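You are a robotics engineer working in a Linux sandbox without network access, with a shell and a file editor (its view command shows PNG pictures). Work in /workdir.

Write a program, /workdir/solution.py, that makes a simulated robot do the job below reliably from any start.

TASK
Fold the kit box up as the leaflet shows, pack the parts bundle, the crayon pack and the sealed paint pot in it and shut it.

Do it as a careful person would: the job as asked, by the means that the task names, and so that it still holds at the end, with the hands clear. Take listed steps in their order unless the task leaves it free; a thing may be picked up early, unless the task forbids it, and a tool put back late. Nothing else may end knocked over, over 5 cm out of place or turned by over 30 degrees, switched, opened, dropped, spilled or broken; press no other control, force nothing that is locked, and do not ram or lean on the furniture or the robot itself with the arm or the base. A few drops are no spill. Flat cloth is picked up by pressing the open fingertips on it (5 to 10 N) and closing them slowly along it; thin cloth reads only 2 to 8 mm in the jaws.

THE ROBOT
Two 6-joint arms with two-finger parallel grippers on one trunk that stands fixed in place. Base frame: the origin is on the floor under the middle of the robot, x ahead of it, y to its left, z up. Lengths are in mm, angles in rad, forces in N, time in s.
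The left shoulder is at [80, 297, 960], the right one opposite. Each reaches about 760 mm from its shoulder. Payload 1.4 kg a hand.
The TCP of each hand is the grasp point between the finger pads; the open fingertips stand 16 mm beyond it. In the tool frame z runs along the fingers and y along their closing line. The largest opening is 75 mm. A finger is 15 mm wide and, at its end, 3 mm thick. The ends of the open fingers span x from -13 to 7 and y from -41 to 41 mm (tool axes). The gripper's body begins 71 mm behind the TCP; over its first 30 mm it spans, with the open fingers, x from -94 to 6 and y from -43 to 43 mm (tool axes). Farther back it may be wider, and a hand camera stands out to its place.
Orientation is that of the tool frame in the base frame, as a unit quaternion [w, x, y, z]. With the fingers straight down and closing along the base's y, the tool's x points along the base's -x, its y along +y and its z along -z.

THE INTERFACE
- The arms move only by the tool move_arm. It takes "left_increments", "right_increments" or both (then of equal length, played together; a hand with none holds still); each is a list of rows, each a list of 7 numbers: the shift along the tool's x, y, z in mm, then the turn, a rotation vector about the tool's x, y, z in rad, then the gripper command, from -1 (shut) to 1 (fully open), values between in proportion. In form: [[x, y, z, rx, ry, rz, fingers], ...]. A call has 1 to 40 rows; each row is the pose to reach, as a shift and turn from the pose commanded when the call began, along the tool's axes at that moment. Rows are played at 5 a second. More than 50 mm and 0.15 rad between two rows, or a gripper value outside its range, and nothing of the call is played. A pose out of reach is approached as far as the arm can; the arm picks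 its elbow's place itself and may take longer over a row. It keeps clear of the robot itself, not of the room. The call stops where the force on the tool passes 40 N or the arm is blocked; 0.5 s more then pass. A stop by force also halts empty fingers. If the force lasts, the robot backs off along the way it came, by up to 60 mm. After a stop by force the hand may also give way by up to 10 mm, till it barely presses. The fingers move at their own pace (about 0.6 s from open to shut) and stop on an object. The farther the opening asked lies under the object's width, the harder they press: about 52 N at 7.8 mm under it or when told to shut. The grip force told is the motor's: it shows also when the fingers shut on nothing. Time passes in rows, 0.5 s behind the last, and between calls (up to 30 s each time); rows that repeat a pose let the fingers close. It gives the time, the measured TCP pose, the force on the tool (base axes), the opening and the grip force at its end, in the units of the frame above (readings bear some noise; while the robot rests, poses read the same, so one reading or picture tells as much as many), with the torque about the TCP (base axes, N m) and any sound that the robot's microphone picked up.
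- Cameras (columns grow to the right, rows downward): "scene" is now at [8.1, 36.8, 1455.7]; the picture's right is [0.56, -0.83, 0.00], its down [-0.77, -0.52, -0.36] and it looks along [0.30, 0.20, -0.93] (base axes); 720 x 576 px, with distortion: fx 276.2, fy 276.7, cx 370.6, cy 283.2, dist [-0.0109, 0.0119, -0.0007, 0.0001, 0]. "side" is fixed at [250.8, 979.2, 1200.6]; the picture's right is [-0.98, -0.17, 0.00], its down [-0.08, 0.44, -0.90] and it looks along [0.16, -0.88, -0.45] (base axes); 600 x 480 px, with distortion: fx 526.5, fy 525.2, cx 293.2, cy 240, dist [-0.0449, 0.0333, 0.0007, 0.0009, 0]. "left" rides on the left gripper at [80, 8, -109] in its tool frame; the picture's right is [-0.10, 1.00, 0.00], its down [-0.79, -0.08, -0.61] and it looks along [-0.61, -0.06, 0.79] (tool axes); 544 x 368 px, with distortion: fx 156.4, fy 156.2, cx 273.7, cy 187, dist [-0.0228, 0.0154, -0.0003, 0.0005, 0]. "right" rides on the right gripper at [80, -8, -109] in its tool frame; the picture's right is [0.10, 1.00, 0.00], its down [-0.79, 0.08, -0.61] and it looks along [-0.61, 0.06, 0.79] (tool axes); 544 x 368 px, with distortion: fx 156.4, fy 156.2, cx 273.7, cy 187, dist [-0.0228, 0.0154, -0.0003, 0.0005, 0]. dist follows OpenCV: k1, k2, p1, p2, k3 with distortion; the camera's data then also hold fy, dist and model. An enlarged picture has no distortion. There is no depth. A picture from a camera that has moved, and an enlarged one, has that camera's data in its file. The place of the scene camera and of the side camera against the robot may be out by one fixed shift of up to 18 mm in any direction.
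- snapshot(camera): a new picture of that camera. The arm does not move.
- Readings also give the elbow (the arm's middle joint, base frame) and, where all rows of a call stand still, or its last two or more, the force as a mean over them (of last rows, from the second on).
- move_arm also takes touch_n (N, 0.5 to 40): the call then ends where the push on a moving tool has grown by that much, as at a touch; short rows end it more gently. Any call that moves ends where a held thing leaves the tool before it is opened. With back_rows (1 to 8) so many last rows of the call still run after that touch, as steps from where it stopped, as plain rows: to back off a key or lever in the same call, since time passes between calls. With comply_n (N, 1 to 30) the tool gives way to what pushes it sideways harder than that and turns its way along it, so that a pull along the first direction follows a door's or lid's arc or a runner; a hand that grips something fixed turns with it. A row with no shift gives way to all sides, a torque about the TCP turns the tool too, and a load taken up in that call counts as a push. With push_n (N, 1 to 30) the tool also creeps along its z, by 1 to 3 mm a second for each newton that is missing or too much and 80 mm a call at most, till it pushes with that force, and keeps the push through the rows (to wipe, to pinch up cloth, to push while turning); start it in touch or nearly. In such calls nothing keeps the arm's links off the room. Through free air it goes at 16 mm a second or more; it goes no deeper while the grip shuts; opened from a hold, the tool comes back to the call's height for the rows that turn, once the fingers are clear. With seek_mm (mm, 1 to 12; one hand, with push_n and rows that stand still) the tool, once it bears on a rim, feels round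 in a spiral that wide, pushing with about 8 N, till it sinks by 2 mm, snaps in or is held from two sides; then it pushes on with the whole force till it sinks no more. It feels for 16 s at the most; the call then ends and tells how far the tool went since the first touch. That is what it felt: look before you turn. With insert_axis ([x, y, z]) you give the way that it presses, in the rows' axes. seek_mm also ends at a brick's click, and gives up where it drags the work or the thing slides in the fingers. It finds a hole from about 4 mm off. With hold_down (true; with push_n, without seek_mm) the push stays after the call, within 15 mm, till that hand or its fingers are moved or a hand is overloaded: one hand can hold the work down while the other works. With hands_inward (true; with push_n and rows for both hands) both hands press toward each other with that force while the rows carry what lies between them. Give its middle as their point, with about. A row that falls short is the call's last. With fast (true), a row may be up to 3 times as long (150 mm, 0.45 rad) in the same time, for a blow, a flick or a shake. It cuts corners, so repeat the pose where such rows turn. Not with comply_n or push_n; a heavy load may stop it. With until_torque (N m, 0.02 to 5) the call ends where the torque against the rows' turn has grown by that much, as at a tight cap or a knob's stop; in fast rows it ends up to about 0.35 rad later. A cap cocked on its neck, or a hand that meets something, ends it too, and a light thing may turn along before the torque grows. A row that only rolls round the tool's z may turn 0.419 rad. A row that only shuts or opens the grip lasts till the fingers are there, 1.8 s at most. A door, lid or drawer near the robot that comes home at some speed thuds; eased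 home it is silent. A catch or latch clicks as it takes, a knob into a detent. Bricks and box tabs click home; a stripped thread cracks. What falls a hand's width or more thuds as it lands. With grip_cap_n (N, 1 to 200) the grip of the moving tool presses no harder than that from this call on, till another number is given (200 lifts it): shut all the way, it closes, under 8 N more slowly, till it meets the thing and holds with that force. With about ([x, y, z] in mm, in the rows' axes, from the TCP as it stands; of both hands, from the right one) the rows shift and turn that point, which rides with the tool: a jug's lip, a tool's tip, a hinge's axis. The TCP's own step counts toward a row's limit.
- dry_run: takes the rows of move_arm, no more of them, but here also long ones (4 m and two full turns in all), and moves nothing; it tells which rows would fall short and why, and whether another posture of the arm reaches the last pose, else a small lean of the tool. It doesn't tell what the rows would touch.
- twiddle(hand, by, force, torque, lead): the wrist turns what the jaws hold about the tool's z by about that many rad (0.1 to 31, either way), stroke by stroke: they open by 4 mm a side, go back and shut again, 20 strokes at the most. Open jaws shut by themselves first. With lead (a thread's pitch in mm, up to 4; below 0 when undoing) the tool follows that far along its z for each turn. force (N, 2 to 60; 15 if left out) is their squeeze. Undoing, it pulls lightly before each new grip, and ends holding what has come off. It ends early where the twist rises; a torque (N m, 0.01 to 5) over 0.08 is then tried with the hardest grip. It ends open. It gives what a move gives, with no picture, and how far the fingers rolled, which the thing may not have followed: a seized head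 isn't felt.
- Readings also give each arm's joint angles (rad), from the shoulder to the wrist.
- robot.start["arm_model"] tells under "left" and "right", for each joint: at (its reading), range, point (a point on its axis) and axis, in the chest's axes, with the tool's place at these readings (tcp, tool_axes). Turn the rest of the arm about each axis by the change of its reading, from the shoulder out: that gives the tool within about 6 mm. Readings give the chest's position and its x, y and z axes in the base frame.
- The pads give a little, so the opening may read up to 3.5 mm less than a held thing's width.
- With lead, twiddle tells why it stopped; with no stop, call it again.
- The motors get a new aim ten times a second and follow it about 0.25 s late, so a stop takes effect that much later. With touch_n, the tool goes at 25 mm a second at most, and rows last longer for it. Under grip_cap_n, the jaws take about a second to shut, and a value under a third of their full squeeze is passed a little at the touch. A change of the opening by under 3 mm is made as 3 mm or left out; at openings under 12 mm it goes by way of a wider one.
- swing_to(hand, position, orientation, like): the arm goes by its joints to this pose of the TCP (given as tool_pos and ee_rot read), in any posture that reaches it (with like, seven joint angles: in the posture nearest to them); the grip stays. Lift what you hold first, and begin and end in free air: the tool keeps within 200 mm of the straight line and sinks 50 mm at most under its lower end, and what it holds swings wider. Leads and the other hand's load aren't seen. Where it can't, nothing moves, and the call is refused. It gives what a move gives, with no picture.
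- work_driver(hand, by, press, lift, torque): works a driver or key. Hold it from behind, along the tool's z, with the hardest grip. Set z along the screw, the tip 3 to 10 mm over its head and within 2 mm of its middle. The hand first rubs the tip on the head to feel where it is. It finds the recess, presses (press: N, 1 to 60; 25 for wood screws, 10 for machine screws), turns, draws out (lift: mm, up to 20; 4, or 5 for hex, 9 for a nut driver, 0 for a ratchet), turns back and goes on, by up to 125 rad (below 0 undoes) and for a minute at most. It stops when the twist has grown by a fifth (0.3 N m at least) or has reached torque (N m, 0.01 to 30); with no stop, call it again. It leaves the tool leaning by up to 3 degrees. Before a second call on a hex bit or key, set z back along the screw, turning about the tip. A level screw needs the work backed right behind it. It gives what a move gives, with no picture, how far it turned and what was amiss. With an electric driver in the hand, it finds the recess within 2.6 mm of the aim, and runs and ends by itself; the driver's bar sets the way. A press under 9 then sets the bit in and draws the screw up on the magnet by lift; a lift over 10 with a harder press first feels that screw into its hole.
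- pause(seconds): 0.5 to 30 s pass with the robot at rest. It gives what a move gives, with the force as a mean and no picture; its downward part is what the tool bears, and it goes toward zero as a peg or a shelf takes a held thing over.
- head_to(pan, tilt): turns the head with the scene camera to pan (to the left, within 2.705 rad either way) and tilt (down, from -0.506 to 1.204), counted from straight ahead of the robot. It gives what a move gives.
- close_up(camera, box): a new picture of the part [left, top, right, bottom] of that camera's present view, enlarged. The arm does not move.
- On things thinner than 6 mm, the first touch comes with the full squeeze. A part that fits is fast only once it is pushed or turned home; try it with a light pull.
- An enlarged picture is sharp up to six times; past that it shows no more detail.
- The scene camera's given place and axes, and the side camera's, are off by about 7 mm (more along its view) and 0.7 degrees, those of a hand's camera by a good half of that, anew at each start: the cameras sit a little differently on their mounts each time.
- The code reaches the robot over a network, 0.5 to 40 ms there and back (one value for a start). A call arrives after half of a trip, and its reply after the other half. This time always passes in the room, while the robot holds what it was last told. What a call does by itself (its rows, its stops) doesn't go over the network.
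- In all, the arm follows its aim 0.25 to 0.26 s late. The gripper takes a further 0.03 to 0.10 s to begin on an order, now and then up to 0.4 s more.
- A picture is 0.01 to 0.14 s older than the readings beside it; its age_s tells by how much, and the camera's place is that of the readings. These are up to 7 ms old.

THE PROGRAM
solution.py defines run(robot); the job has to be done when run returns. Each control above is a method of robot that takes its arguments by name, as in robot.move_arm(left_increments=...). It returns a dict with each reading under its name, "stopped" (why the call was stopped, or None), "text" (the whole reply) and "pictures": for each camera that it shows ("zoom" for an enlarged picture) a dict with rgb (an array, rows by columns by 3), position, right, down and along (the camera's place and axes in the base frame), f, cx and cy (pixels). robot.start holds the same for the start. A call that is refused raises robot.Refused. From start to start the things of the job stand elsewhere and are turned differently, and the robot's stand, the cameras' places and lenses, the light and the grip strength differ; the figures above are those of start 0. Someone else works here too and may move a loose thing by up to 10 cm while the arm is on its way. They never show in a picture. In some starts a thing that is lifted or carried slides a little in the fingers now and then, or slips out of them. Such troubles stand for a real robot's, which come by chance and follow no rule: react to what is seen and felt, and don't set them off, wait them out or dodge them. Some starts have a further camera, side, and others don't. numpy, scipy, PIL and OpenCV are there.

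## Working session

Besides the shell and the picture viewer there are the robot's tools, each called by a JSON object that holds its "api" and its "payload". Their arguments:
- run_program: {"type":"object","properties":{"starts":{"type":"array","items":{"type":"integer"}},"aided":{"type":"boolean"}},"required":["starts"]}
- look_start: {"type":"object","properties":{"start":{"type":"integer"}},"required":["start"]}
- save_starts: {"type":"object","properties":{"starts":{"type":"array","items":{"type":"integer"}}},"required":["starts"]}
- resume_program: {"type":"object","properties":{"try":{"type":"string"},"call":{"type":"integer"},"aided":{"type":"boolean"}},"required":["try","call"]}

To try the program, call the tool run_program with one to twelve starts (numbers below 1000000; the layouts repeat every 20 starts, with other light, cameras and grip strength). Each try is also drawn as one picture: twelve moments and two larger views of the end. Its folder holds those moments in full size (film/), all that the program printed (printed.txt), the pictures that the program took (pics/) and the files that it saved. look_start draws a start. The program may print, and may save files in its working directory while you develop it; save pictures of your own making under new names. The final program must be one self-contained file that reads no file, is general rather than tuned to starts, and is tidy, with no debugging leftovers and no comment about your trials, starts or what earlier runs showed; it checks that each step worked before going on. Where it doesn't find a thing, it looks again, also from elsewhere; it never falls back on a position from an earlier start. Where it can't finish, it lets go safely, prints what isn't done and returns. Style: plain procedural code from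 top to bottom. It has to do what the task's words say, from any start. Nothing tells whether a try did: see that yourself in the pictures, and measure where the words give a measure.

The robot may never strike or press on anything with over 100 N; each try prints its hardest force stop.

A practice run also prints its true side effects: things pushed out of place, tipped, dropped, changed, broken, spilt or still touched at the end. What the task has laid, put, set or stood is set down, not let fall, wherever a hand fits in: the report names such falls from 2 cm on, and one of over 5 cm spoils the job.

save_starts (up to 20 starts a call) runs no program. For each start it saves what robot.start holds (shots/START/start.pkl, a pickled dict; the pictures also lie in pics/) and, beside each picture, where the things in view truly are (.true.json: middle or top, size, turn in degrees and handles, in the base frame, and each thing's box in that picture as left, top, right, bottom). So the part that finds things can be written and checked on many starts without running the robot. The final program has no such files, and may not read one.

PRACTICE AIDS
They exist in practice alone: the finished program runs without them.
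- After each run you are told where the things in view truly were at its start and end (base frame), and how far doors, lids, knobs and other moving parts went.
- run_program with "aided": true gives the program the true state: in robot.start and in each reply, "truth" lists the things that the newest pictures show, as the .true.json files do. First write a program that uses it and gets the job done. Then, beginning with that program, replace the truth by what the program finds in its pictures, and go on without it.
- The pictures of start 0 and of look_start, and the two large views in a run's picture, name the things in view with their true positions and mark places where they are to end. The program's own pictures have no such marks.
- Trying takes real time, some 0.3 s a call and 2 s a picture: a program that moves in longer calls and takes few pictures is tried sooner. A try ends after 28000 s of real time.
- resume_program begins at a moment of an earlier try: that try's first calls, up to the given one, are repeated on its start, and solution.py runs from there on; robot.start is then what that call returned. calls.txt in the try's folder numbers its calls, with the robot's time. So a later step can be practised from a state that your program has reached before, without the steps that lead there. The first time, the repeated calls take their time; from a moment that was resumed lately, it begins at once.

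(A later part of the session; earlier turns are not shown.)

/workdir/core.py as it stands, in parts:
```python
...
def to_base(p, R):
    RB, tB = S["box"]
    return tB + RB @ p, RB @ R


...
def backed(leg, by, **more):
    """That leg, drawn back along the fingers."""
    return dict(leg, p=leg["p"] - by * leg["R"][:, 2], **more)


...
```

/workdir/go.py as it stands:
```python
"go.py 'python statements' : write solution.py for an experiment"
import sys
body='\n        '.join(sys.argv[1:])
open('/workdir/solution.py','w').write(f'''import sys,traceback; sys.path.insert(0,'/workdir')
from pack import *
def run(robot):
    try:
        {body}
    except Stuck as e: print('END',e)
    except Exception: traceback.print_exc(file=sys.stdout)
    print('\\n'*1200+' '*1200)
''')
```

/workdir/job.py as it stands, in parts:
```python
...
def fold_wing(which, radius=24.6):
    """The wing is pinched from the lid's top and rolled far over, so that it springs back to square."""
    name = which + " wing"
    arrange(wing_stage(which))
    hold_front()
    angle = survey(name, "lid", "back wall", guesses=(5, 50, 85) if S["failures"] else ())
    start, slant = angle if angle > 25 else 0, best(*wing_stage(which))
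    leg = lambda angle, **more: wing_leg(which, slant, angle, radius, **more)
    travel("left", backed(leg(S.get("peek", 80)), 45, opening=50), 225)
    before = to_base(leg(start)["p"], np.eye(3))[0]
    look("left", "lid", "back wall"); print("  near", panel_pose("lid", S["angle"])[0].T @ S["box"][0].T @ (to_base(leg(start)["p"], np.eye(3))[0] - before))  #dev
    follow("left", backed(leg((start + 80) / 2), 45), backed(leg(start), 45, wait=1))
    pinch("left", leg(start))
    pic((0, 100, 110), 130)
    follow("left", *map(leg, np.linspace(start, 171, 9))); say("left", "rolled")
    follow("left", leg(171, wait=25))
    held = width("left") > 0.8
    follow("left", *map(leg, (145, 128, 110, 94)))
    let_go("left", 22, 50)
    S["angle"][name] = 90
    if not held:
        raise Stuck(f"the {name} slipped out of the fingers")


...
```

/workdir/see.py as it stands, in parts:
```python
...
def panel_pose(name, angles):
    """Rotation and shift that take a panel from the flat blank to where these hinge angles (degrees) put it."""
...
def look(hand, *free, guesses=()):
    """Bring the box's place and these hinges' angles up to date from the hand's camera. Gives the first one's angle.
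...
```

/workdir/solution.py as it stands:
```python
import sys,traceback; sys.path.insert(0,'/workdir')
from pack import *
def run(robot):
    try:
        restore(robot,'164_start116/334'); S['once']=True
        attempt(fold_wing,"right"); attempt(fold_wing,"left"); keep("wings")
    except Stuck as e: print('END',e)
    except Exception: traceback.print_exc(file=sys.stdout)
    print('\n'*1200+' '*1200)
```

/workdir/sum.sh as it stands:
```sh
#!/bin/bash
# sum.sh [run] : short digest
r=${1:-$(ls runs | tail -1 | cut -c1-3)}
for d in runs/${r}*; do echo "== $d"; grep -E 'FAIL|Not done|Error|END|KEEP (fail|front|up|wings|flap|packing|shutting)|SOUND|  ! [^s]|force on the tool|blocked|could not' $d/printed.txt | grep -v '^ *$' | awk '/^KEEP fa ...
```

```bash
cd /workdir && cat see.py; cat head.txt
```

```text
from core import *
told = lambda *a: S.get('told', lambda *a: None)(*a)  #dev

# The kit box in its own frame (u across, v toward the lid), measured flat: each panel's parent, a point
# of its hinge, the heading in which it lies from that hinge, and its outline.
CARD, SIDE = 2.7, 37.2


def mirrored(outline):
    return [(-u, v) for u, v in outline[::-1]]


def both(outline):
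    return outline + mirrored(outline)


PANELS = {
    "base": (None, (0, 0), 0, both([(94.3, -81.5), (94.3, 81.5)])),
    "front wall": ("base", (0, -81.5), -90, both([(95.4, -118.7), (95.4, -87), (94.3, -81.5)])),
    "wall top": ("front wall", (0, -118.7), -90, both([(91, -125.4), (91.4, -118.7)])),
    "inner wall": ("wall top", (0, -125.4), -90,
                   both([(34.3, -160), (36, -162.8), (67.9, -162.8), (69.3, -160), (88.5, -160), (91, -125.4)])),
    "back wall": ("base", (0, 81.5), 90, both([(94.3, 81.5), (94.3, 118.5)])),
    "lid": ("back wall", (0, 118.5), 90, both([(90.3, 118.5), (90.3, 271.8)])),
    "flap": ("lid", (0, 271.8), 90, both([(84.8, 271.8), (73.4, 301.4)])),
}
for name, parent, (u, v), lies, outline in (
        ("side", "base", (94, 0), 0, [(94, -79), (131.2, -79), (131.2, 79), (94, 79)]),
        ("front ear", "side", (113, -78.1), -90, [(97.4, -78.1), (97.4, -125.2), (119, -125.2), (129.4, -105.4), (129.4, -78.1)]),
        ("back ear", "side", (113, 78.1), 90, [(129.4, 78.1), (129.4, 103.1), (119, 123), (97.7, 123), (97.7, 78.1)]),
        ("wing", "lid", (89.4, 195), 0,
         [(89.4, 125.3), (99, 128.9), (109.5, 140.3), (118.9, 157.5), (118.9, 254.5), (89.4, 266.1)])):
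    PANELS["right " + name] = (parent.replace("side", "right side"), (u, v), lies, outline)
    PANELS["left " + name] = (parent.replace("side", "left side"), (-u, v), 180 - lies, mirrored(outline))

CELL = 4
HEAD_DOUBT = (18, 0.012)

# The tints of all that lies on the table, against the table's blue.
TINTS = {"table": (0, 0), "board": (-0.03, 0.26), "white": (0.165, 0.2), "card": (0.315, 0.44),
         "yellow": (0.22, 0.9), "orange": (0.75, 0.65)}


def tray_pose(tilt, rise=0):
    """Rotation and shift of the tray, tipped back by `tilt`, with the back wall rising by `rise` from the lid (degrees)."""
    R, wall = rot(-np.radians(tilt) * X), rot(-np.radians(rise) * X)
    return R, [0, 118.5, CARD / 2] - 37 * wall @ Y - R @ [0, 81.5, CARD / 2]


def panel_pose(name, angles):
    """Rotation and shift that take a panel from the flat blank to where these hinge angles (degrees) put it."""
    parent, (u, v), lies, _ = PANELS[name]
    if parent is None:
        return tray_pose(angles.get("tilt", 0), max(0, angles.get("tilt", 0) - max(0, angles.get("back wall", 0))))
    R0, t0 = panel_pose(parent, angles)
    R, hinge = rot(np.radians(angles.get(name, 0)) * heading(lies - 90)), np.array([u, v, CARD / 2])
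    return R0 @ R, t0 + R0 @ (hinge - R @ hinge)


def project(cam, points):
    d = np.asarray(points, float) - cam["position"]
    depth = np.maximum(d @ cam["along"], 1.0)
    x, y = d @ cam["right"] / depth, d @ cam["down"] / depth
    k1, k2, p1, p2, k3 = cam.get("dist", np.zeros(5))
    r2 = np.minimum(x * x + y * y, 6.0)
    k = 1 + r2 * (k1 + r2 * (k2 + r2 * k3))
    x, y = x * k + 2 * p1 * x * y + p2 * (r2 + 2 * x * x), y * k + 2 * p2 * x * y + p1 * (r2 + 2 * y * y)
    return np.stack([cam["cx"] + cam["f"] * x, cam["cy"] + cam.get("fy", cam["f"]) * y], axis=-1)


def carried(cam, R, t):
    """The camera's data after the rigid motion x -> R x + t."""
    return dict(cam, position=R @ cam["position"] + t, **{k: R @ cam[k] for k in ("right", "down", "along")})


def hand_picture(hand, box=None):
    """A picture of the hand's camera, with the camera's data in the tool's frame."""
    robot = S["robot"]
    cam = robot.close_up(camera=hand, box=box)["pictures"]["zoom"] if box else robot.snapshot(camera=hand)["pictures"][hand]
    p, R = chain(hand, read_joints(hand))[:2]
    cam = carried(cam, R.T, -R.T @ p)
    return dict(cam, position=S["eye"].get(hand, cam["position"]))


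def in_box_frame(hand, cam):
    p, R = to_box(*chain(hand, true_joints(hand))[:2])
    return carried(cam, R, p)


def find_eye(hand):
    """Place the hand's camera against the fingers, from the open fingertips seen over the card."""
    cam = hand_picture(hand, [194, 122, 354, 230])
    half = S["reply"][hand + "_width"] / 2 + 0.85
    tips, seen = np.array([[5, -half, 16], [5, half, 16]]), []
    along, across = np.meshgrid(np.arange(-18, 16, 0.125), np.arange(-16, 16, 0.125), indexing="ij")
    for tip in tips:
        at = project(cam, tip)
        up = unit(at - project(cam, tip + [0, np.sign(tip[1]) * 1.5, -15])) * cam["f"] / 145
        side = np.array([-up[1], up[0]])
        grid = at + along[..., None] * up + across[..., None] * side
        patch = map_coordinates(cam["rgb"][..., 0].astype(np.float32), [grid[..., 1], grid[..., 0]], order=1)
        patch = cv2.GaussianBlur(patch, (0, 0), 1.5)
        dark = (patch < np.percentile(patch, [3, 70]).mean()).astype(np.uint8)
        count, labels = cv2.connectedComponents(cv2.morphologyEx(dark, cv2.MORPH_OPEN, np.ones((9, 9))))
        finger = labels == 1 + np.argmax(np.bincount(labels[:16].ravel(), minlength=count + 1)[1:])
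        top = np.nonzero(finger.any(axis=1))[0].max(initial=12)
        middle = np.nonzero(finger[top - 10:top - 4])[1].mean()
        seen.append(at + along[top, 0] * up + (middle * 0.125 - 16) * side)
    fit = least_squares(lambda d: (project(cam, tips - d) - seen).ravel(), np.zeros(3))
    if np.abs(fit.fun).max() * 145 / cam["f"] < 1.2 and np.abs(fit.x).max() < 16:
        S["eye"][hand] = cam["position"] + fit.x


def silhouette(cam, angles):
    """Points on the box's outline as this camera sees it: their panels, flat places and edge directions."""
    mask = np.zeros(cam["rgb"].shape[:2], np.uint8)
    names, places, ways = [], [], []
    for name, (_, _, _, outline) in PANELS.items():
        R, t = panel_pose(name, angles)
        eye, flat, ring = R.T @ (cam["position"] - t), np.pad(outline, ((0, 0), (0, 1))), []
        for a, b in zip(flat, np.roll(flat, -1, axis=0)):
            length, across = np.linalg.norm(b - a), np.cross(b - a, Z)
            rim_shows = across @ (eye - a) * (across @ (a - flat.mean(axis=0))) > 0
            a, b = np.array([a, b]) + CARD * Z * ((eye[2] > 0) != rim_shows)
            ring += list(np.linspace(a, b, int(length / 20) + 2))
            for s in np.linspace(3, length - 3, int(length / 6)) if length > 12 else []:
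                names.append(name), places.append(a + (b - a) * s / length), ways.append((b - a) / length)
        cv2.fillPoly(mask, [np.clip(project(cam, np.array(ring) @ R.T + t), -4000, 4000).round().astype(np.int32)], 1)
    names, places, ways = np.array(names), np.array(places), np.array(ways)
    points = folded(names, places, angles)
    at = project(cam, points)
    way = project(cam, folded(names, places + ways, angles)) - at
    normal = way[:, ::-1] * [1, -1] / np.maximum(np.linalg.norm(way, axis=1, keepdims=True), 1e-6)
    reach = 2 + 3 * cam["f"] / np.linalg.norm(points - cam["position"], axis=1, keepdims=True)
    ahead, behind = (map_coordinates(mask, (at + s * reach * normal).T[::-1], order=0, cval=1) for s in (1, -1))
    keep = (ahead != behind) & ((points - cam["position"]) @ cam["along"] > 30)
    return names[keep], places[keep], (ways * np.where(ahead, -1, 1)[:, None])[keep]


def folded(names, places, angles):
    points = np.empty_like(places)
    for name in set(names):
        R, t = panel_pose(name, angles)
        points[names == name] = places[names == name] @ R.T + t
    return points


def fit_box(cam, angles, unknown=(), doubt=(1.2, 0.008)):
    """Fit the box's outline to the edges of the card in a picture; folded hinges may be a little off, unknown ones far,
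    and the camera's height and tilt by `doubt`.

    Gives the box's turn and shift, its hinge angles, and a count of the outline's points that lie on an edge."""
    picture = cv2.GaussianBlur(cam["rgb"].astype(np.float32), (0, 0), 0.7)
    brown = cv2.morphologyEx(picture[..., 0] - picture[..., 2], cv2.MORPH_CLOSE, np.ones((5, 5)))
    free = [name for name in PANELS if name in unknown or angles.get(name, 0)]
    x = np.zeros(6 + len(free))
    spread = np.array([40, 40, *doubt, doubt[1], 0.2] + [0.3 if name in unknown else 0.04 for name in free])

    def state(x):
        R = rot(x[3:6])
        return carried(cam, R.T, -R.T @ x[:3]), {**angles, **{n: angles.get(n, 0) + np.degrees(a) for n, a in zip(free, x[6:])}}

    def pixels(x, places):
        view, now = state(x)
        return project(view, folded(names, places, now))

    for reach in (24, 12, 6, 3, 2):
        view, now = state(x)
        names, places, ways = silhouette(view, now)
        if len(names) < 8:
            return rot(x[3:6]), x[:3], now, 0
        at = pixels(x, places)
        way = pixels(x, places + ways) - at
        normal = way[:, ::-1] * [1, -1] / np.linalg.norm(way, axis=1, keepdims=True)
        scale = cam["f"] / ((folded(names, places, now) - view["position"]) @ view["along"])
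        half = max(3, int(reach * np.median(scale)))
        steps = np.arange(-half - 2, half + 2.1, 0.5)
        profile = map_coordinates(brown, (at[:, None] + normal[:, None] * steps[:, None]).T[::-1], order=1, cval=np.nan).T
        drop, steps = np.nan_to_num(profile[:, :-4] - profile[:, 4:]), steps[2:-2]
        best = np.clip(np.argmax(drop * (1 - 0.3 * np.abs(steps) / half), axis=1), 1, len(steps) - 2)
        before, peak, after = (drop[np.arange(len(best)), best + k] for k in (-1, 0, 1))
        fine = np.clip(0.25 * (before - after) / np.minimum(before - 2 * peak + after, -1e-6), -0.5, 0.5)
        edge = at + normal * (steps[best] + fine)[:, None]
        for _ in range(4):
            at = pixels(x, places)
            miss = ((edge - at) * normal).sum(axis=1)
            slope = np.array([((pixels(x + d, places) - at) * normal).sum(axis=1) * 1e4 for d in np.eye(len(x)) * 1e-4]).T
            weight = (peak > 22) / (1 + (miss / (scale * max(0.6, reach / 3))) ** 2) ** 2 / max(1.0, reach / 3) ** 2
            stiff = np.diag(spread ** -2.0)
            x = x + np.linalg.solve(slope.T @ (slope * weight[:, None]) + stiff, slope.T @ (weight * miss) - stiff @ x)
    good = (peak > 22) & (np.abs(miss) < np.maximum(scale, 0.8))
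    crowd = (np.linalg.norm(at[:, None] - at, axis=2) < 7 * scale[:, None]).sum(axis=1)
    share = np.minimum(1, 3 / crowd) * np.isfinite(profile).all(axis=1)
    return rot(x[3:6]), x[:3], state(x)[1], int(share @ np.where(good, 1, -0.25))


def top_view(cam, centre, half, height, cell):
    """The picture as seen from straight above on the plane at that height: rows along u, columns along v."""
    u, v = np.meshgrid(*[c + np.arange(-half, half, cell) for c in centre[:2]], indexing="ij")
    at = project(cam, np.stack([u, v, np.full(u.shape, height)], axis=-1)).astype(np.float32)
    return cv2.remap(cam["rgb"], at[..., 0], at[..., 1], cv2.INTER_LINEAR)


def tints(rgb):
    """Red over green, green over blue, and brightness, as logarithms."""
    r, g, b = np.log(cv2.GaussianBlur(rgb.astype(np.float32), (0, 0), 0.8) + 8).transpose(2, 0, 1)
    return np.stack([r - g, g - b, g], axis=-1)


def colours(cam, centre, half, height=0.0, cell=1, dimmest=0.1):
    """Which cells of the top view have each of the colours, judged against the table's blue, as is the dimmest white."""
    whole = tints(cam["rgb"]).reshape(-1, 3)
    lit = whole[whole[:, 2] >= np.percentile(whole[:, 2], 70) - 1]
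    warmth = lit[:, 0] + lit[:, 1]
    tint = tints(top_view(cam, centre, half, height, cell)) - np.median(lit[warmth < np.percentile(warmth, 3) + 0.13], axis=0)
    nearest = np.linalg.norm(tint[..., None, :2] - list(TINTS.values()), axis=-1).argmin(axis=-1)
    return {name: (nearest == k) & (tint[..., 2] > (dimmest if name == "white" else -1.0)) for k, name in enumerate(TINTS)}


def corners(angles):
    """Each panel's corners, with the box folded to these angles."""
    return [np.pad(outline, ((0, 0), (0, 1))) @ R.T + t for name, (_, _, _, outline) in PANELS.items()
            for R, t in [panel_pose(name, angles)]]


def search_box(cam, angles, within, turns):
    """The turn and shift with which the box's outline best parts card from table, and how well it does."""
    half = 360
    seen = colours(cam, np.zeros(3), half + within, cell=CELL)
    image = np.float32(seen["card"]) - (seen["table"] | seen["board"])
    eye, band, found = cam["position"], np.ones((7, 7)), []
    for turn in np.radians(turns):
        mask = np.zeros((2 * half // CELL,) * 2, np.float32)
        for points in corners(angles):
            points = points @ rot(turn * Z).T
            flat = eye[:2] + (points - eye)[:, :2] * eye[2] / np.maximum(eye[2] - points[:, 2:], 0.3 * eye[2])
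            cv2.fillPoly(mask, [((flat[:, ::-1] + half) / CELL).round().astype(np.int32)], 1)
        match = cv2.matchTemplate(image, 2 * mask - cv2.erode(mask, band) - cv2.dilate(mask, band), cv2.TM_CCORR)
        found.append((match.max(), turn, *(np.array(np.unravel_index(match.argmax(), match.shape)) * CELL - within)))
    score, turn, u, v = max(found)
    return rot(turn * Z), np.array([u, v, 0.0]), score


def find_box(cam, angles, free=(), **more):
    """Fit the box where it is believed to be, and also where its colour is, in case it has been moved."""
    fit = fit_box(cam, angles, free, **more)
    R0, t0, _ = search_box(cam, angles, 120, range(-36, 37, 6))
    if np.linalg.norm(t0 - fit[1]) + 150 * np.linalg.norm(rotvec(R0.T @ fit[0])) > 18:
        R, t, found, count = fit_box(carried(cam, R0.T, -R0.T @ t0), angles, free, **more)
        if count > 1.15 * fit[3] + 5:
            return R0 @ R, t0 + R0 @ t, found, count
    return fit


def shift_box(R, t):
    RB, tB = S["box"]
    S["box"] = (RB @ rot(Z * rotvec(R)[2]), tB + RB @ (t * [1, 1, 0]))


def look(hand, *free, guesses=()):
    """Bring the box's place and these hinges' angles up to date from the hand's camera. Gives the first one's angle.
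    The fit also starts from each guess at the first angle or angles."""
    picture = hand_picture(hand)
    R, t, angles, count = find_box(in_box_frame(hand, picture), S["angle"], free)
    fits = [(R, t, angles, count)]
    for guess in guesses:
        guess = {**S["angle"], **dict(zip(free, np.atleast_1d(guess)))}
        R1, t1, angles, count = fit_box(carried(in_box_frame(hand, picture), R.T, -R.T @ t), guess, free)
        fits.append((R @ R1, t + R @ t1, angles, count - 3))
    R, t, angles, count = max(fits, key=lambda fit: fit[3])
    told(hand, picture, free, guesses, fits)  #dev
    if count >= (5 if free and np.linalg.norm(t[:2]) < 12 else 15):
        shift_box(R, t)
        S["angle"] = angles
    elif free or np.linalg.norm(t[:2]) > 25 and not S["failures"]:
        raise Stuck("the box is not to be seen")
    return angles[free[0]] if free else None


def approach(hand, leg, height, *free, guesses=()):
    """Travel to that leg and look at the box, which may have been moved meanwhile."""
    travel(hand, leg, height)
    before = place()
    angle = look(hand, *free, guesses=guesses)
    if np.linalg.norm((place() - before) * [1, 1, 2]) > 30:
        raise Stuck("the box has moved")
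    return angle


def scene_picture(box=None):
    """A picture of the head's camera, with the camera's data in the box's frame."""
    robot = S["robot"]
    cam = robot.close_up(camera="scene", box=box)["pictures"]["zoom"] if box else robot.snapshot(camera="scene")["pictures"]["scene"]
    return in_scene_frame(cam)


def in_scene_frame(cam):
    RB, tB = S["box"]
    return carried(carried(cam, *S["head error"]), RB.T, -RB.T @ tB)


def spot_box():
    """With both arms parked, the head's camera finds the box anywhere before the robot. Gives the picture, and the
    box's pose as seen in it."""
    for hand in HANDS:
        park(hand)
    for pan in (0.15, 0.7, -0.4):
        S["reply"] = S["robot"].head_to(pan=pan, tilt=1.05)
        raw = S["robot"].snapshot(camera="scene")["pictures"]["scene"]
        S["box"] = (np.eye(3), np.array([400, 120, TABLE]))
        shift_box(*search_box(in_scene_frame(raw), S["angle"], 320, range(0, 360, 5))[:2])
        R, t, _, count = fit_box(in_scene_frame(raw), S["angle"], doubt=HEAD_DOUBT)
        pose = to_base(t, R)
        shift_box(R, t)
        if count >= 40:
            return raw, pose
    raise Stuck("the box is not to be seen")


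def find_again():
    """With both arms parked, the head's camera finds the box near its last place."""
    for hand in HANDS:
        park(hand)
    S["reply"] = S["robot"].head_to(pan=0.15, tilt=1.05)
    cam = scene_picture()
    R0, t0, _ = search_box(cam, S["angle"], 200, range(-60, 61, 4))
    R, t, _, count = fit_box(carried(cam, R0.T, -R0.T @ t0), S["angle"], doubt=(4, 0.008))
    print("  again", t0 + R0 @ t, count, np.degrees(rotvec(R0 @ R)[2]))  #dev
    if count >= 20:
        shift_box(R0 @ R, t0 + R0 @ t)


def map_table(raw):
    """Maps of the table: the distance to the leaflet and the board of goods, and the distance inside its edge."""
    seen = colours(carried(carried(raw, *S["head error"]), np.eye(3), -TABLE * Z), np.array([500, 0]), 700, cell=CELL)
    blank = np.zeros(seen["table"].shape, np.uint8)
    for points in corners({}):
        cv2.fillPoly(blank, [cells(S["box"][1] + points @ S["box"][0].T)[:, ::-1].round().astype(np.int32)], 1)
    blank[:int(cells(np.array([215, 0]))[0])] = 1
    blank = cv2.dilate(blank, np.ones((3, 3))) > 0
    things = np.uint8((seen["white"] | seen["board"] | seen["yellow"]) & ~blank)
    things = cv2.morphologyEx(cv2.morphologyEx(things, cv2.MORPH_OPEN, np.ones((3, 3))), cv2.MORPH_CLOSE, np.ones((9, 9)))
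    table = cv2.morphologyEx(things | seen["table"] | blank, cv2.MORPH_CLOSE, np.ones((5, 5)))
    depth = lambda mask: CELL * (cv2.distanceTransform(mask, cv2.DIST_L2, 5) - cv2.distanceTransform(1 - mask, cv2.DIST_L2, 5))
    S.update(clear=-depth(things), table=depth(table))


def cells(points):
    return (points[..., :2] - [-200, -700]) / CELL


def lookup(name, points):
    """A map's values at these points of the base frame."""
    return map_coordinates(S[name], np.moveaxis(cells(points), -1, 0), order=1, mode="nearest")


def fit_arms(looks, box):
    """The joints' offsets and the box's place that explain where the cameras saw the tools."""
    def misses(x):
        RB, rows = rot(Z * x[3]) @ box[0], []
        for hand, q, p, R in looks:
            p1, R1 = chain(hand, q + x[4:].reshape(2, 6)[HANDS.index(hand)])[:2]
            rows += [p1 - box[1] - x[:3] - RB @ p, 150 * rotvec(R1 @ (RB @ R).T)]
        return np.concatenate(rows + [x[:4] / [12, 12, 3, 0.03], x[4:] / np.tile([0.025, 0.03, 0.03, 0.04, 0.04, 0.06], 2)])

    fit = least_squares(misses, np.zeros(16), loss="soft_l1", f_scale=2.0)
    S["box"] = (rot(Z * fit.x[3]) @ box[0], box[1] + fit.x[:3])
    for hand, offset in zip(HANDS, fit.x[4:].reshape(2, 6)):
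        S["goal"][hand] = S["goal"][hand] + offset - S["offset"][hand]
        S["offset"][hand] = offset
    return np.abs(fit.fun[:-16]).max()


def calibrate():
    """Both hands look at the flat blank from several postures, which tells how arms and cameras differ from their readings."""
    S["head error"] = (np.eye(3), np.zeros(3))
    spot_box()
    box, looks, miss = S["box"], [], 0
    views = {"right": (((0, 0, 45), 0, 0, 0), ((-40, 40, 50), -50, 10, 60), ((0, -40, 45), 50, 10, -60)),
             "left": (((0, 0, 45), 0, 0, 0), ((-30, -30, 45), 60, 22, 150), ((40, -30, 45), -60, 22, -90),
                      ((10, 20, 50), -10, 25, 0))}
    for hand in ("right", "left"):
        for p, turn, lean, way in views[hand]:
            back, far = toward_shoulder(hand, p)
            R = rot(np.radians(lean) * heading(back + way + 90)) @ axes(back + turn, np.clip((far - 420) / 4, 0, 35), back)
            leg = step(p + max(0, far - 565) * heading(back), R, 75)
            if hand not in S["eye"] or not any(seen[0] == hand for seen in looks):
                travel(hand, leg)
            elif margins(hand, {0: [leg]}, place()[None]).min() > 0:
                follow(hand, dict(leg, wait=1))
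            if hand not in S["eye"]:
                find_eye(hand)
            R, t, _, count = find_box(in_box_frame(hand, hand_picture(hand)), {}, doubt=(7.5, 0.05))
            if count >= 50 and hand in S["eye"]:
                tcp, tool = to_box(*chain(hand, true_joints(hand))[:2])
                looks.append((hand, read_joints(hand), R.T @ (tcp - t), R.T @ tool))
                miss = fit_arms(looks, box)
            else:
                shift_box(R, t)
            print("  cal", hand[0], count, t, "%.1f" % miss, S["eye"].get(hand))  #dev
        park(hand)
    true = S["box"]
    raw, (t, R) = spot_box()
    if len(looks) < 5 or miss > 8 or np.linalg.norm(S["box"][1] - box[1]) + 150 * np.linalg.norm(rotvec(box[0].T @ S["box"][0])) > 10:
        raise Stuck("the looks at the blank don't agree")
    S["head error"], S["box"] = (true[0] @ R.T, true[1] - true[0] @ R.T @ t), true
    map_table(raw)


def place():
    """The box's x, y and heading (degrees)."""
    return np.array([*S["box"][1][:2], np.degrees(rotvec(S["box"][0])[2])])


def frames(places):
    return rot(np.radians(places[:, 2:]) * Z), np.column_stack([places[:, :2], np.full(len(places), S["box"][1][2])])


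def margins(hand, options, places):
    """For each option's legs and each place of the box: the least room to the joints' limits, the robot's shelf and the
    things on the table (rad, or 100 mm)."""
    (RB, tB), rooms = frames(places), []
    for legs in options.values():
        R = RB[:, None] @ [leg["R"] for leg in legs]
        tips = tB[:, None] + [leg["p"] for leg in legs] @ RB.swapaxes(1, 2)
        p = tips - np.einsum("nmij,mj->nmi", R, [leg["point"] for leg in legs])
        balls = p[:, :, None] + HAND_BALLS[:, :3] @ R.swapaxes(2, 3)
        gap = (np.hypot(*np.maximum(balls[..., ::2] - SHELF, 0).T).T - HAND_BALLS[:, 3]).min(axis=2)
        gap += [2 * leg["push"][2] for leg in legs]
        if "clear" in S:
            gap = np.minimum(gap, lookup("clear", tips) + 0.6 * (tips[..., 2] - TABLE) - 8)
        rooms.append(np.minimum(solve(hand, p, R)[1], gap / 100).min(axis=1))
    return np.array(rooms)
"""Fold the kit box, pack the three goods in it and shut it.

Card springs back, so each hinge is bent past the angle at which it is to stay. Places are given in the box's own
frame, which the cameras bring up to date before each step. Lengths are in mm, forces in N.
"""
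```

```bash
cd /workdir && python3 - <<'E'
s=open('job.py').read()
s=s.replace('backed(leg(S.get("peek", 80)), 45, opening=50)','backed(leg(80), 45, opening=50)')
s=s.replace('''    before = to_base(leg(start)["p"], np.eye(3))[0]
    look("left", "lid", "back wall"); print("  near", panel_pose("lid", S["angle"])[0].T @ S["box"][0].T @ (to_base(leg(start)["p"], np.eye(3))[0] - before))  #dev
''','''    look("left", "lid", "back wall")
''')
open('job.py','w').write(s)
E
for f in core see job pack; do cp $f.py ${f}_v7.py; done
python3 build.py /tmp/built.py; python3 go.py "import pack as P; P.run(robot)"
```

```text
undefined set() unused set() lines 1586 longest 143
```

{"api": "run_program", "payload": {"starts": [118,119,120,121], "aided": true}}

```text
start 118: the program ran to its end; ended at 1355 s after 672 calls; force stops 0; side effects: none; picture: runs/168_start118/film.png
truly, at the start (base frame, mm): kit box middle [376.0, 122.0, 741.0], turned 35.0 degrees; parts bundle middle [658.0, -39.0, 755.0], turned -37.0 degrees; kit box inside top [375.0, 123.0, 743.0], turned 35.0 degrees; crayon pack middle [610.0, -103.0, 755.0], turned -37.0 degrees; sealed paint pot middle [563.0, -168.0, 759.0], turned -37.0 degrees; kit box back wall middle [319.0, 204.0, 741.0], turned to -0.0 degrees (shut 90.0, open 0.0); kit box left front ear middle [342.0, -25.0, 741.0], turned to 0.0 degrees (shut 90.0, open 0.0); kit box left back ear middle [227.0, 139.0, 741.0], turned to 0.0 degrees (shut 90.0, open 0.0); kit box left side middle [284.0, 57.0, 741.0], turned to 0.0 degrees (shut 90.0, open 0.0); kit box lid middle [264.0, 282.0, 741.0], turned to 0.0 degrees (shut 90.0, open 0.0); kit box left lid wing middle [178.0, 225.0, 741.0], turned to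 0.0 degrees (shut 90.0, open 0.0); kit box right back ear middle [411.0, 268.0, 741.0], turned to 0.0 degrees (shut 90.0, open 0.0); kit box front wall middle [434.0, 40.0, 741.0], turned to -0.0 degrees (shut 90.0, open 0.0); kit box right side middle [468.0, 187.0, 741.0], turned to 0.0 degrees (shut 90.0, open 0.0); kit box wall top middle [446.0, 22.0, 741.0], turned to 0.0 degrees (shut 90.0, open 0.0); kit box inner wall middle [459.0, 4.0, 741.0], turned to 0.0 degrees (shut 90.0, open 0.0)
truly, at the end (base frame, mm): kit box middle [467.0, 95.0, 741.0], turned 48.0 degrees; parts bundle middle [466.0, 142.0, 751.0], turned 51.0 degrees; kit box inside top [466.0, 96.0, 743.0], turned 48.0 degrees; crayon pack middle [514.0, 100.0, 751.0], turned 50.0 degrees; sealed paint pot middle [442.0, 64.0, 755.0], turned -3.0 degrees
truly, parts that move: kit box back wall turns from 90 (shut) to 0 (open) degrees: -0 at the start, -2.2 to 91.4 on the way, 86.2 at the end; kit box left front ear turns from 90 (shut) to 0 (open) degrees: 0 at the start, -22.3 to 150 on the way, 89.4 at the end; kit box left back ear turns from 90 (shut) to 0 (open) degrees: 0 at the start, -22.7 to 162.1 on the way, 89.2 at the end; kit box left side turns from 90 (shut) to 0 (open) degrees: 0 at the start, 0 to 145.7 on the way, 89.6 at the end; kit box lid turns from 90 (shut) to 0 (open) degrees: 0 at the start, -0.6 to 96.2 on the way, 96.2 at the end; kit box left lid wing turns from 90 (shut) to 0 (open) degrees: 0 at the start, -0.2 to 157.8 on the way, 92.6 at the end; kit box right back ear turns from 90 (shut) to 0 (open) degrees: 0 at the start, -43.3 to 169.4 on the way, 89.5 at the end; kit box front wall turns from 90 (shut) to 0 (open) degrees: -0 at the start, -0 to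 91.8 on the way, 89.2 at the end
0 RS=90 LFE=89 RFE=90 FW=89 WT=89 IW=90 LBE=89 RBE=90 BW=86 LID=96 LW=93 RW=90 FL=83 box 467,95 48

start 119: the program ran to its end; ended at 1013 s after 504 calls; force stops 0; side effects: none; picture: runs/168_start119/film.png
truly, at the start (base frame, mm): kit box middle [366.0, 97.0, 741.0], turned 21.0 degrees; parts bundle middle [685.0, -191.0, 755.0], turned -141.0 degrees; kit box inside top [365.0, 99.0, 743.0], turned 21.0 degrees; crayon pack middle [634.0, -129.0, 755.0], turned -141.0 degrees; sealed paint pot middle [584.0, -67.0, 759.0], turned -141.0 degrees; kit box left side middle [261.0, 58.0, 741.0], turned to 0.0 degrees (shut 90.0, open 0.0); kit box left back ear middle [226.0, 151.0, 741.0], turned to 0.0 degrees (shut 90.0, open 0.0); kit box left front ear middle [297.0, -37.0, 741.0], turned to 0.0 degrees (shut 90.0, open 0.0); kit box inner wall middle [417.0, -37.0, 741.0], turned to 0.0 degrees (shut 90.0, open 0.0); kit box wall top middle [409.0, -17.0, 741.0], turned to 0.0 degrees (shut 90.0, open 0.0); kit box back wall middle [331.0, 191.0, 741.0], turned to -0.0 degrees (shut 90.0, open 0.0); kit box front wall middle [401.0, 3.0, 741.0], turned to -0.0 degrees (shut 90.0, open 0.0); kit box left lid wing middle [200.0, 246.0, 741.0], turned to 0.0 degrees (shut 90.0, open 0.0); kit box lid middle [297.0, 280.0, 741.0], turned to 0.0 degrees (shut 90.0, open 0.0); kit box right side middle [471.0, 137.0, 741.0], turned to 0.0 degrees (shut 90.0, open 0.0); kit box right back ear middle [436.0, 230.0, 741.0], turned to 0.0 degrees (shut 90.0, open 0.0)
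truly, at the end (base frame, mm): kit box middle [460.0, 102.0, 741.0], turned 48.0 degrees; parts bundle middle [461.0, 149.0, 751.0], turned -131.0 degrees; kit box inside top [459.0, 103.0, 743.0], turned 48.0 degrees; crayon pack middle [505.0, 101.0, 751.0], turned -134.0 degrees; sealed paint pot middle [434.0, 69.0, 755.0], turned -118.0 degrees
truly, parts that move: kit box left side turns from 90 (shut) to 0 (open) degrees: 0 at the start, 0 to 146.1 on the way, 90.4 at the end; kit box left back ear turns from 90 (shut) to 0 (open) degrees: 0 at the start, -23.9 to 162.6 on the way, 89.2 at the end; kit box left front ear turns from 90 (shut) to 0 (open) degrees: 0 at the start, -23.4 to 143.2 on the way, 89.5 at the end; kit box inner wall turns from 90 (shut) to 0 (open) degrees: 0 at the start, 0 to 106.5 on the way, 88.7 at the end; kit box wall top turns from 90 (shut) to 0 (open) degrees: 0 at the start, 0 to 98.8 on the way, 90.2 at the end; kit box back wall turns from 90 (shut) to 0 (open) degrees: -0 at the start, -2 to 91.6 on the way, 86.2 at the end; kit box front wall turns from 90 (shut) to 0 (open) degrees: -0 at the start, -0 to 91.5 on the way, 89.2 at the end; kit box left lid wing turns from 90 (shut) to 0 (open) degrees: 0 at the start, 0 to 158.4 on the way, 92.9 at the end
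 RS=90 LFE=90 RFE=90 FW=89 WT=90 IW=89 LBE=89 RBE=89 BW=86 LID=96 LW=93 RW=92 FL=83 box 460,102 48

start 120: the program ran to its end; ended at 993 s after 510 calls; force stops 0; side effects: none; picture: runs/168_start120/film.png
truly, at the start (base frame, mm): kit box middle [360.0, 256.0, 741.0], turned 23.0 degrees; parts bundle middle [610.0, 120.0, 755.0], turned 31.0 degrees; kit box inside top [359.0, 257.0, 743.0], turned 23.0 degrees; crayon pack middle [652.0, 51.0, 755.0], turned 31.0 degrees; sealed paint pot middle [693.0, -17.0, 759.0], turned 31.0 degrees; kit box back wall middle [321.0, 348.0, 741.0], turned to -0.0 degrees (shut 90.0, open 0.0); kit box left back ear middle [218.0, 304.0, 741.0], turned to 0.0 degrees (shut 90.0, open 0.0); kit box right back ear middle [425.0, 391.0, 741.0], turned to 0.0 degrees (shut 90.0, open 0.0); kit box lid middle [284.0, 436.0, 741.0], turned to 0.0 degrees (shut 90.0, open 0.0); kit box left side middle [256.0, 212.0, 741.0], turned to 0.0 degrees (shut 90.0, open 0.0); kit box right side middle [464.0, 299.0, 741.0], turned to 0.0 degrees (shut 90.0, open 0.0); kit box left lid wing middle [188.0, 398.0, 741.0], turned to 0.0 degrees (shut 90.0, open 0.0); kit box right lid wing middle [378.0, 478.0, 741.0], turned to 0.0 degrees (shut 90.0, open 0.0); kit box front wall middle [398.0, 163.0, 741.0], turned to -0.0 degrees (shut 90.0, open 0.0); kit box wall top middle [407.0, 143.0, 741.0], turned to 0.0 degrees (shut 90.0, open 0.0); kit box left front ear middle [295.0, 119.0, 741.0], turned to 0.0 degrees (shut 90.0, open 0.0)
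truly, at the end (base frame, mm): kit box middle [387.0, 150.0, 741.0], turned 25.0 degrees; parts bundle middle [621.0, 119.0, 755.0], turned 30.0 degrees; kit box inside top [386.0, 152.0, 743.0], turned 25.0 degrees; crayon pack middle [427.0, 132.0, 751.0], turned 26.0 degrees; sealed paint pot middle [675.0, -31.0, 765.0], turned 89.0 degrees; kit box lid flap middle [299.0, 343.0, 883.0], turned to 62.1 degrees (shut 90.0, open 0.0); kit box left lid wing middle [241.0, 257.0, 824.0], turned to 93.2 degrees (shut 90.0, open 0.0); kit box lid middle [318.0, 302.0, 813.0], turned to 25.9 degrees (shut 90.0, open 0.0); kit box right lid wing middle [402.0, 331.0, 824.0], turned to 92.9 degrees (shut 90.0, open 0.0)
truly, parts that move: kit box back wall turns from 90 (shut) to 0 (open) degrees: -0 at the start, -2.1 to 91.1 on the way, 22.5 at the end; kit box left back ear turns from 90 (shut) to 0 (open) degrees: 0 at the start, -19.4 to 162.8 on the way, 94.9 at the end; kit box right back ear turns from 90 (shut) to 0 (open) degrees: 0 at the start, -47.8 to 168.5 on the way, 97.3 at the end; kit box lid turns from 90 (shut) to 0 (open) degrees: 0 at the start, -0.4 to 55.3 on the way, 25.9 at the end; kit box left side turns from 90 (shut) to 0 (open) degrees: 0 at the start, 0 to 144.4 on the way, 90.8 at the end; kit box right side turns from 90 (shut) to 0 (open) degrees: 0 at the start, 0 to 153.1 on the way, 90.2 at the end; kit box left lid wing turns from 90 (shut) to 0 (open) degrees: 0 at the start, -0.2 to 158.7 on the way, 93.2 at the end; kit box right lid wing turns from 90 (shut) to 0 (open) degrees: 0 at the start, 0 to 160.5 on the way, 92.9 at the end
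2 box 387,150 25
Not done: packing the goods, shutting the box (not all the goods are to be seen).

start 121: the program ran to its end; ended at 795 s after 438 calls; force stops 1, the hardest at 40 N; side effects: none; picture: runs/168_start121/film.png
truly, at the start (base frame, mm): kit box middle [347.0, 184.0, 741.0], turned 37.0 degrees; parts bundle middle [618.0, -119.0, 755.0], turned -119.0 degrees; kit box inside top [346.0, 186.0, 743.0], turned 37.0 degrees; crayon pack middle [549.0, -79.0, 755.0], turned -119.0 degrees; sealed paint pot middle [479.0, -40.0, 759.0], turned -119.0 degrees; kit box left side middle [257.0, 117.0, 741.0], turned to 0.0 degrees (shut 90.0, open 0.0); kit box left front ear middle [318.0, 36.0, 741.0], turned to 0.0 degrees (shut 90.0, open 0.0); kit box left back ear middle [198.0, 197.0, 741.0], turned to 0.0 degrees (shut 90.0, open 0.0); kit box front wall middle [407.0, 104.0, 741.0], turned to -0.0 degrees (shut 90.0, open 0.0); kit box back wall middle [287.0, 265.0, 741.0], turned to -0.0 degrees (shut 90.0, open 0.0); kit box wall top middle [421.0, 86.0, 741.0], turned to 0.0 degrees (shut 90.0, open 0.0); kit box inner wall middle [433.0, 69.0, 741.0], turned to 0.0 degrees (shut 90.0, open 0.0); kit box left lid wing middle [146.0, 281.0, 741.0], turned to 0.0 degrees (shut 90.0, open 0.0); kit box right side middle [438.0, 252.0, 741.0], turned to 0.0 degrees (shut 90.0, open 0.0); kit box lid middle [231.0, 341.0, 741.0], turned to 0.0 degrees (shut 90.0, open 0.0); kit box right front ear middle [498.0, 170.0, 741.0], turned to 0.0 degrees (shut 90.0, open 0.0)
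truly, at the end (base frame, mm): kit box middle [411.0, 162.0, 742.0], turned 29.0 degrees; parts bundle middle [621.0, -122.0, 755.0], turned -120.0 degrees; kit box inside top [410.0, 163.0, 743.0], turned 29.0 degrees; crayon pack middle [552.0, -81.0, 755.0], turned -120.0 degrees; sealed paint pot middle [483.0, -41.0, 759.0], turned -120.0 degrees; kit box lid flap middle [272.0, 412.0, 742.0], turned to 1.1 degrees (shut 90.0, open 0.0); kit box left lid wing middle [225.0, 285.0, 742.0], turned to 0.3 degrees (shut 90.0, open 0.0); kit box lid middle [316.0, 333.0, 742.0], turned to 0.0 degrees (shut 90.0, open 0.0); kit box right lid wing middle [405.0, 385.0, 742.0], turned to 1.2 degrees (shut 90.0, open 0.0)
truly, parts that move: kit box left side turns from 90 (shut) to 0 (open) degrees: 0 at the start, 0 to 144.4 on the way, 84 at the end; kit box left front ear turns from 90 (shut) to 0 (open) degrees: 0 at the start, -19 to 159.6 on the way, 88.3 at the end; kit box left back ear turns from 90 (shut) to 0 (open) degrees: 0 at the start, -19.4 to 0.5 on the way, -6.5 at the end; kit box front wall turns from 90 (shut) to 0 (open) degrees: -0 at the start, -0.9 to 91.7 on the way, 48.7 at the end; kit box back wall turns from 90 (shut) to 0 (open) degrees: -0 at the start, -0.6 to 14.7 on the way, -0 at the end; kit box wall top turns from 90 (shut) to 0 (open) degrees: 0 at the start, -0.1 to 98.3 on the way, 57.3 at the end; kit box inner wall turns from 90 (shut) to 0 (open) degrees: 0 at the start, -0.1 to 60 on the way, 33.5 at the end; kit box left lid wing turns from 90 (shut) to 0 (open) degrees: 0 at the start, 0 to 0.3 on the way, 0.3 at the end
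folding the box, packing the goods, shutting the box (the wall's top does not fold over the ears).
```

```bash
cd /workdir && ./sum.sh 168
```

```text
== runs/168_start118
FAIL fold_side right the right side did not come off the table
 KEEP fail call 49 t 102.9 box 378,123 35
FAIL fold_side right the right side did not come off the table
 KEEP fail call 70 t 143.3 box 379,123 35
FAIL fold_side left the left side did not come off the table
 KEEP fail call 135 t 274.2 LS=3 RS=87 RFE=-18 RBE=-19 box 418,160 48
FAIL fold_side left the left side did not come off the table
 KEEP fail call 164 t 328.0 LS=6 RS=87 RFE=-18 RBE=-19 box 414,163 48
FAIL fold_front () the front wall's tabs did not click
 KEEP fail call 321 t 637.3 LS=84 RS=87 LFE=87 RFE=90 FW=52 WT=6 LBE=-9 RBE=-16 box 323,275 37
 SOUND ['heard: click, click']
front call 397 t 787.8 FW=89 WT=91 IW=88 LBE=-8 RBE=-15 box 410,229 33
up call 441 t 884.9 FW=89 WT=91 IW=88 LBE=94 RBE=98 BW=40 box 425,141 28
wings call 493 t 1013.6 FW=89 WT=90 IW=90 LBE=95 RBE=98 BW=48 LID=23 LW=93 RW=90 FL=-6 box 462,100 49
flap call 510 t 1041.1 FW=89 WT=90 IW=90 LBE=95 RBE=98 BW=26 LID=25 LW=93 RW=90 FL=62 box 464,100 49
packing call 637 t 1275.3 FW=89 WT=89 IW=90 LBE=95 RBE=98 BW=25 LID=24 LW=93 RW=90 FL=62 box 466,99 49
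shutting call 670 t 1344.5 LS=90 RS=90 LFE=89 RFE=90 FW=89 WT=89 IW=90 LBE=89 RBE=90 BW=86 LID=96 LW=93 RW=90 FL=83 box 467,95 48
== runs/168_start119
FAIL fold_side right the right side did not come off the table
 KEEP fail call 49 t 98.0 RS=4 box 366,97 21
FAIL fold_side right the right side did not come off the table
 KEEP fail call 72 t 141.1 RS=6 box 367,98 21
FAIL fold_side left the left side did not come off the table
 KEEP fail call 142 t 280.9 LS=5 RS=87 RFE=-18 RBE=-18 box 410,164 48
 SOUND ['heard: click, click']
front call 276 t 539.2 FW=89 WT=92 IW=87 LBE=-9 RBE=-14 box 409,194 41
up call 321 t 640.7 FW=89 WT=92 IW=87 LBE=94 RBE=96 BW=41 box 407,158 21
wings call 374 t 770.5 FW=89 WT=91 IW=89 LBE=95 RBE=96 BW=44 LID=26 LW=93 RW=92 FL=-6 box 457,106 50
flap call 391 t 797.2 FW=89 WT=91 IW=89 LBE=95 RBE=96 BW=24 LID=26 LW=93 RW=92 FL=62 box 458,106 50
packing call 469 t 935.1 FW=89 WT=90 IW=89 LBE=95 RBE=96 BW=24 LID=25 LW=93 RW=92 FL=62 box 459,106 50
shutting call 502 t 1002.6 LS=90 RS=90 LFE=90 RFE=90 FW=89 WT=90 IW=89 LBE=89 RBE=89 BW=86 LID=96 LW=93 RW=92 FL=83 box 460,102 48
== runs/168_start120
FAIL fold_side right the right side did not come off the table
 KEEP fail call 47 t 85.7 RS=6 box 358,256 23
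FAIL fold_ear ('left', 'front') the left front ear does not stay in
 KEEP fail call 143 t 270.9 LS=76 RS=85 LFE=86 RFE=-19 LBE=-7 RBE=-21 box 380,199 48
 SOUND ['heard: click, click']
front call 229 t 448.8 FW=89 WT=90 IW=89 LBE=-7 RBE=-16 box 381,209 48
up call 277 t 552.9 FW=89 WT=90 IW=89 LBE=94 RBE=98 BW=40 box 377,257 20
wings call 332 t 681.6 FW=89 WT=89 IW=92 LBE=95 RBE=97 BW=48 LID=27 LW=93 RW=93 FL=-7 box 429,159 53
flap call 358 t 727.0 FW=89 WT=88 IW=93 LBE=95 RBE=97 BW=25 LID=27 LW=93 RW=93 FL=62 box 441,188 44
FAIL pack () not all the goods are to be seen
 KEEP fail call 492 t 967.7 LS=91 RS=90 LFE=90 RFE=90 FW=89 WT=86 IW=93 LBE=95 RBE=97 BW=22 LID=26 LW=93 RW=93 FL=62 box 387,150 25
FAIL pack () not all the goods are to be seen
 KEEP fail call 508 t 988.8 LS=91 RS=90 LFE=90 RFE=90 FW=89 WT=86 IW=93 LBE=95 RBE=97 BW=22 LID=26 LW=93 RW=93 FL=62 box 387,150 25
Not done: packing the goods, shutting the box (not all the goods are to be seen).
== runs/168_start121
FAIL fold_side right the right side did not come off the table
 KEEP fail call 46 t 89.7 RS=3 box 349,185 37
FAIL fold_side right the right side did not come up
 KEEP fail call 80 t 147.5 RS=16 box 336,178 35
FAIL fold_side right the right side did not come off the table
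 KEEP fail call 113 t 208.8 RS=13 box 328,178 35
FAIL fold_side left the left side did not come off the table
 KEEP fail call 185 t 332.4 LS=5 RS=87 RFE=-19 RBE=-19 box 399,206 48
 ! stopped in row 6 (right hand): the force on the tool passed its limit at 40 []
FAIL fold_front () the front wall's tabs did not click
 KEEP fail call 314 t 589.5 LS=84 RS=87 LFE=82 RFE=84 FW=45 WT=67 IW=36 LBE=-7 RBE=-15 box 364,256 46
FAIL fold_front () the box has moved
 KEEP fail call 334 t 622.1 LS=84 RS=87 LFE=82 RFE=85 FW=44 WT=57 IW=33 LBE=-7 RBE=-15 box 408,177 32
FAIL fold_front () the wall's top does not fold over the ears
 KEEP fail call 378 t 692.4 LS=91 RS=90 LFE=88 RFE=88 FW=63 WT=74 IW=47 LBE=-7 RBE=-15 box 412,169 31
FAIL fold_front () the wall's top does not fold over the ears
 KEEP fail call 427 t 774.5 LS=91 RS=90 LFE=89 RFE=88 FW=64 WT=75 IW=46 LBE=-6 RBE=-14 box 413,162 29
Not done: folding the box, packing the goods, shutting the box (the wall's top does not fold over the ears).
```

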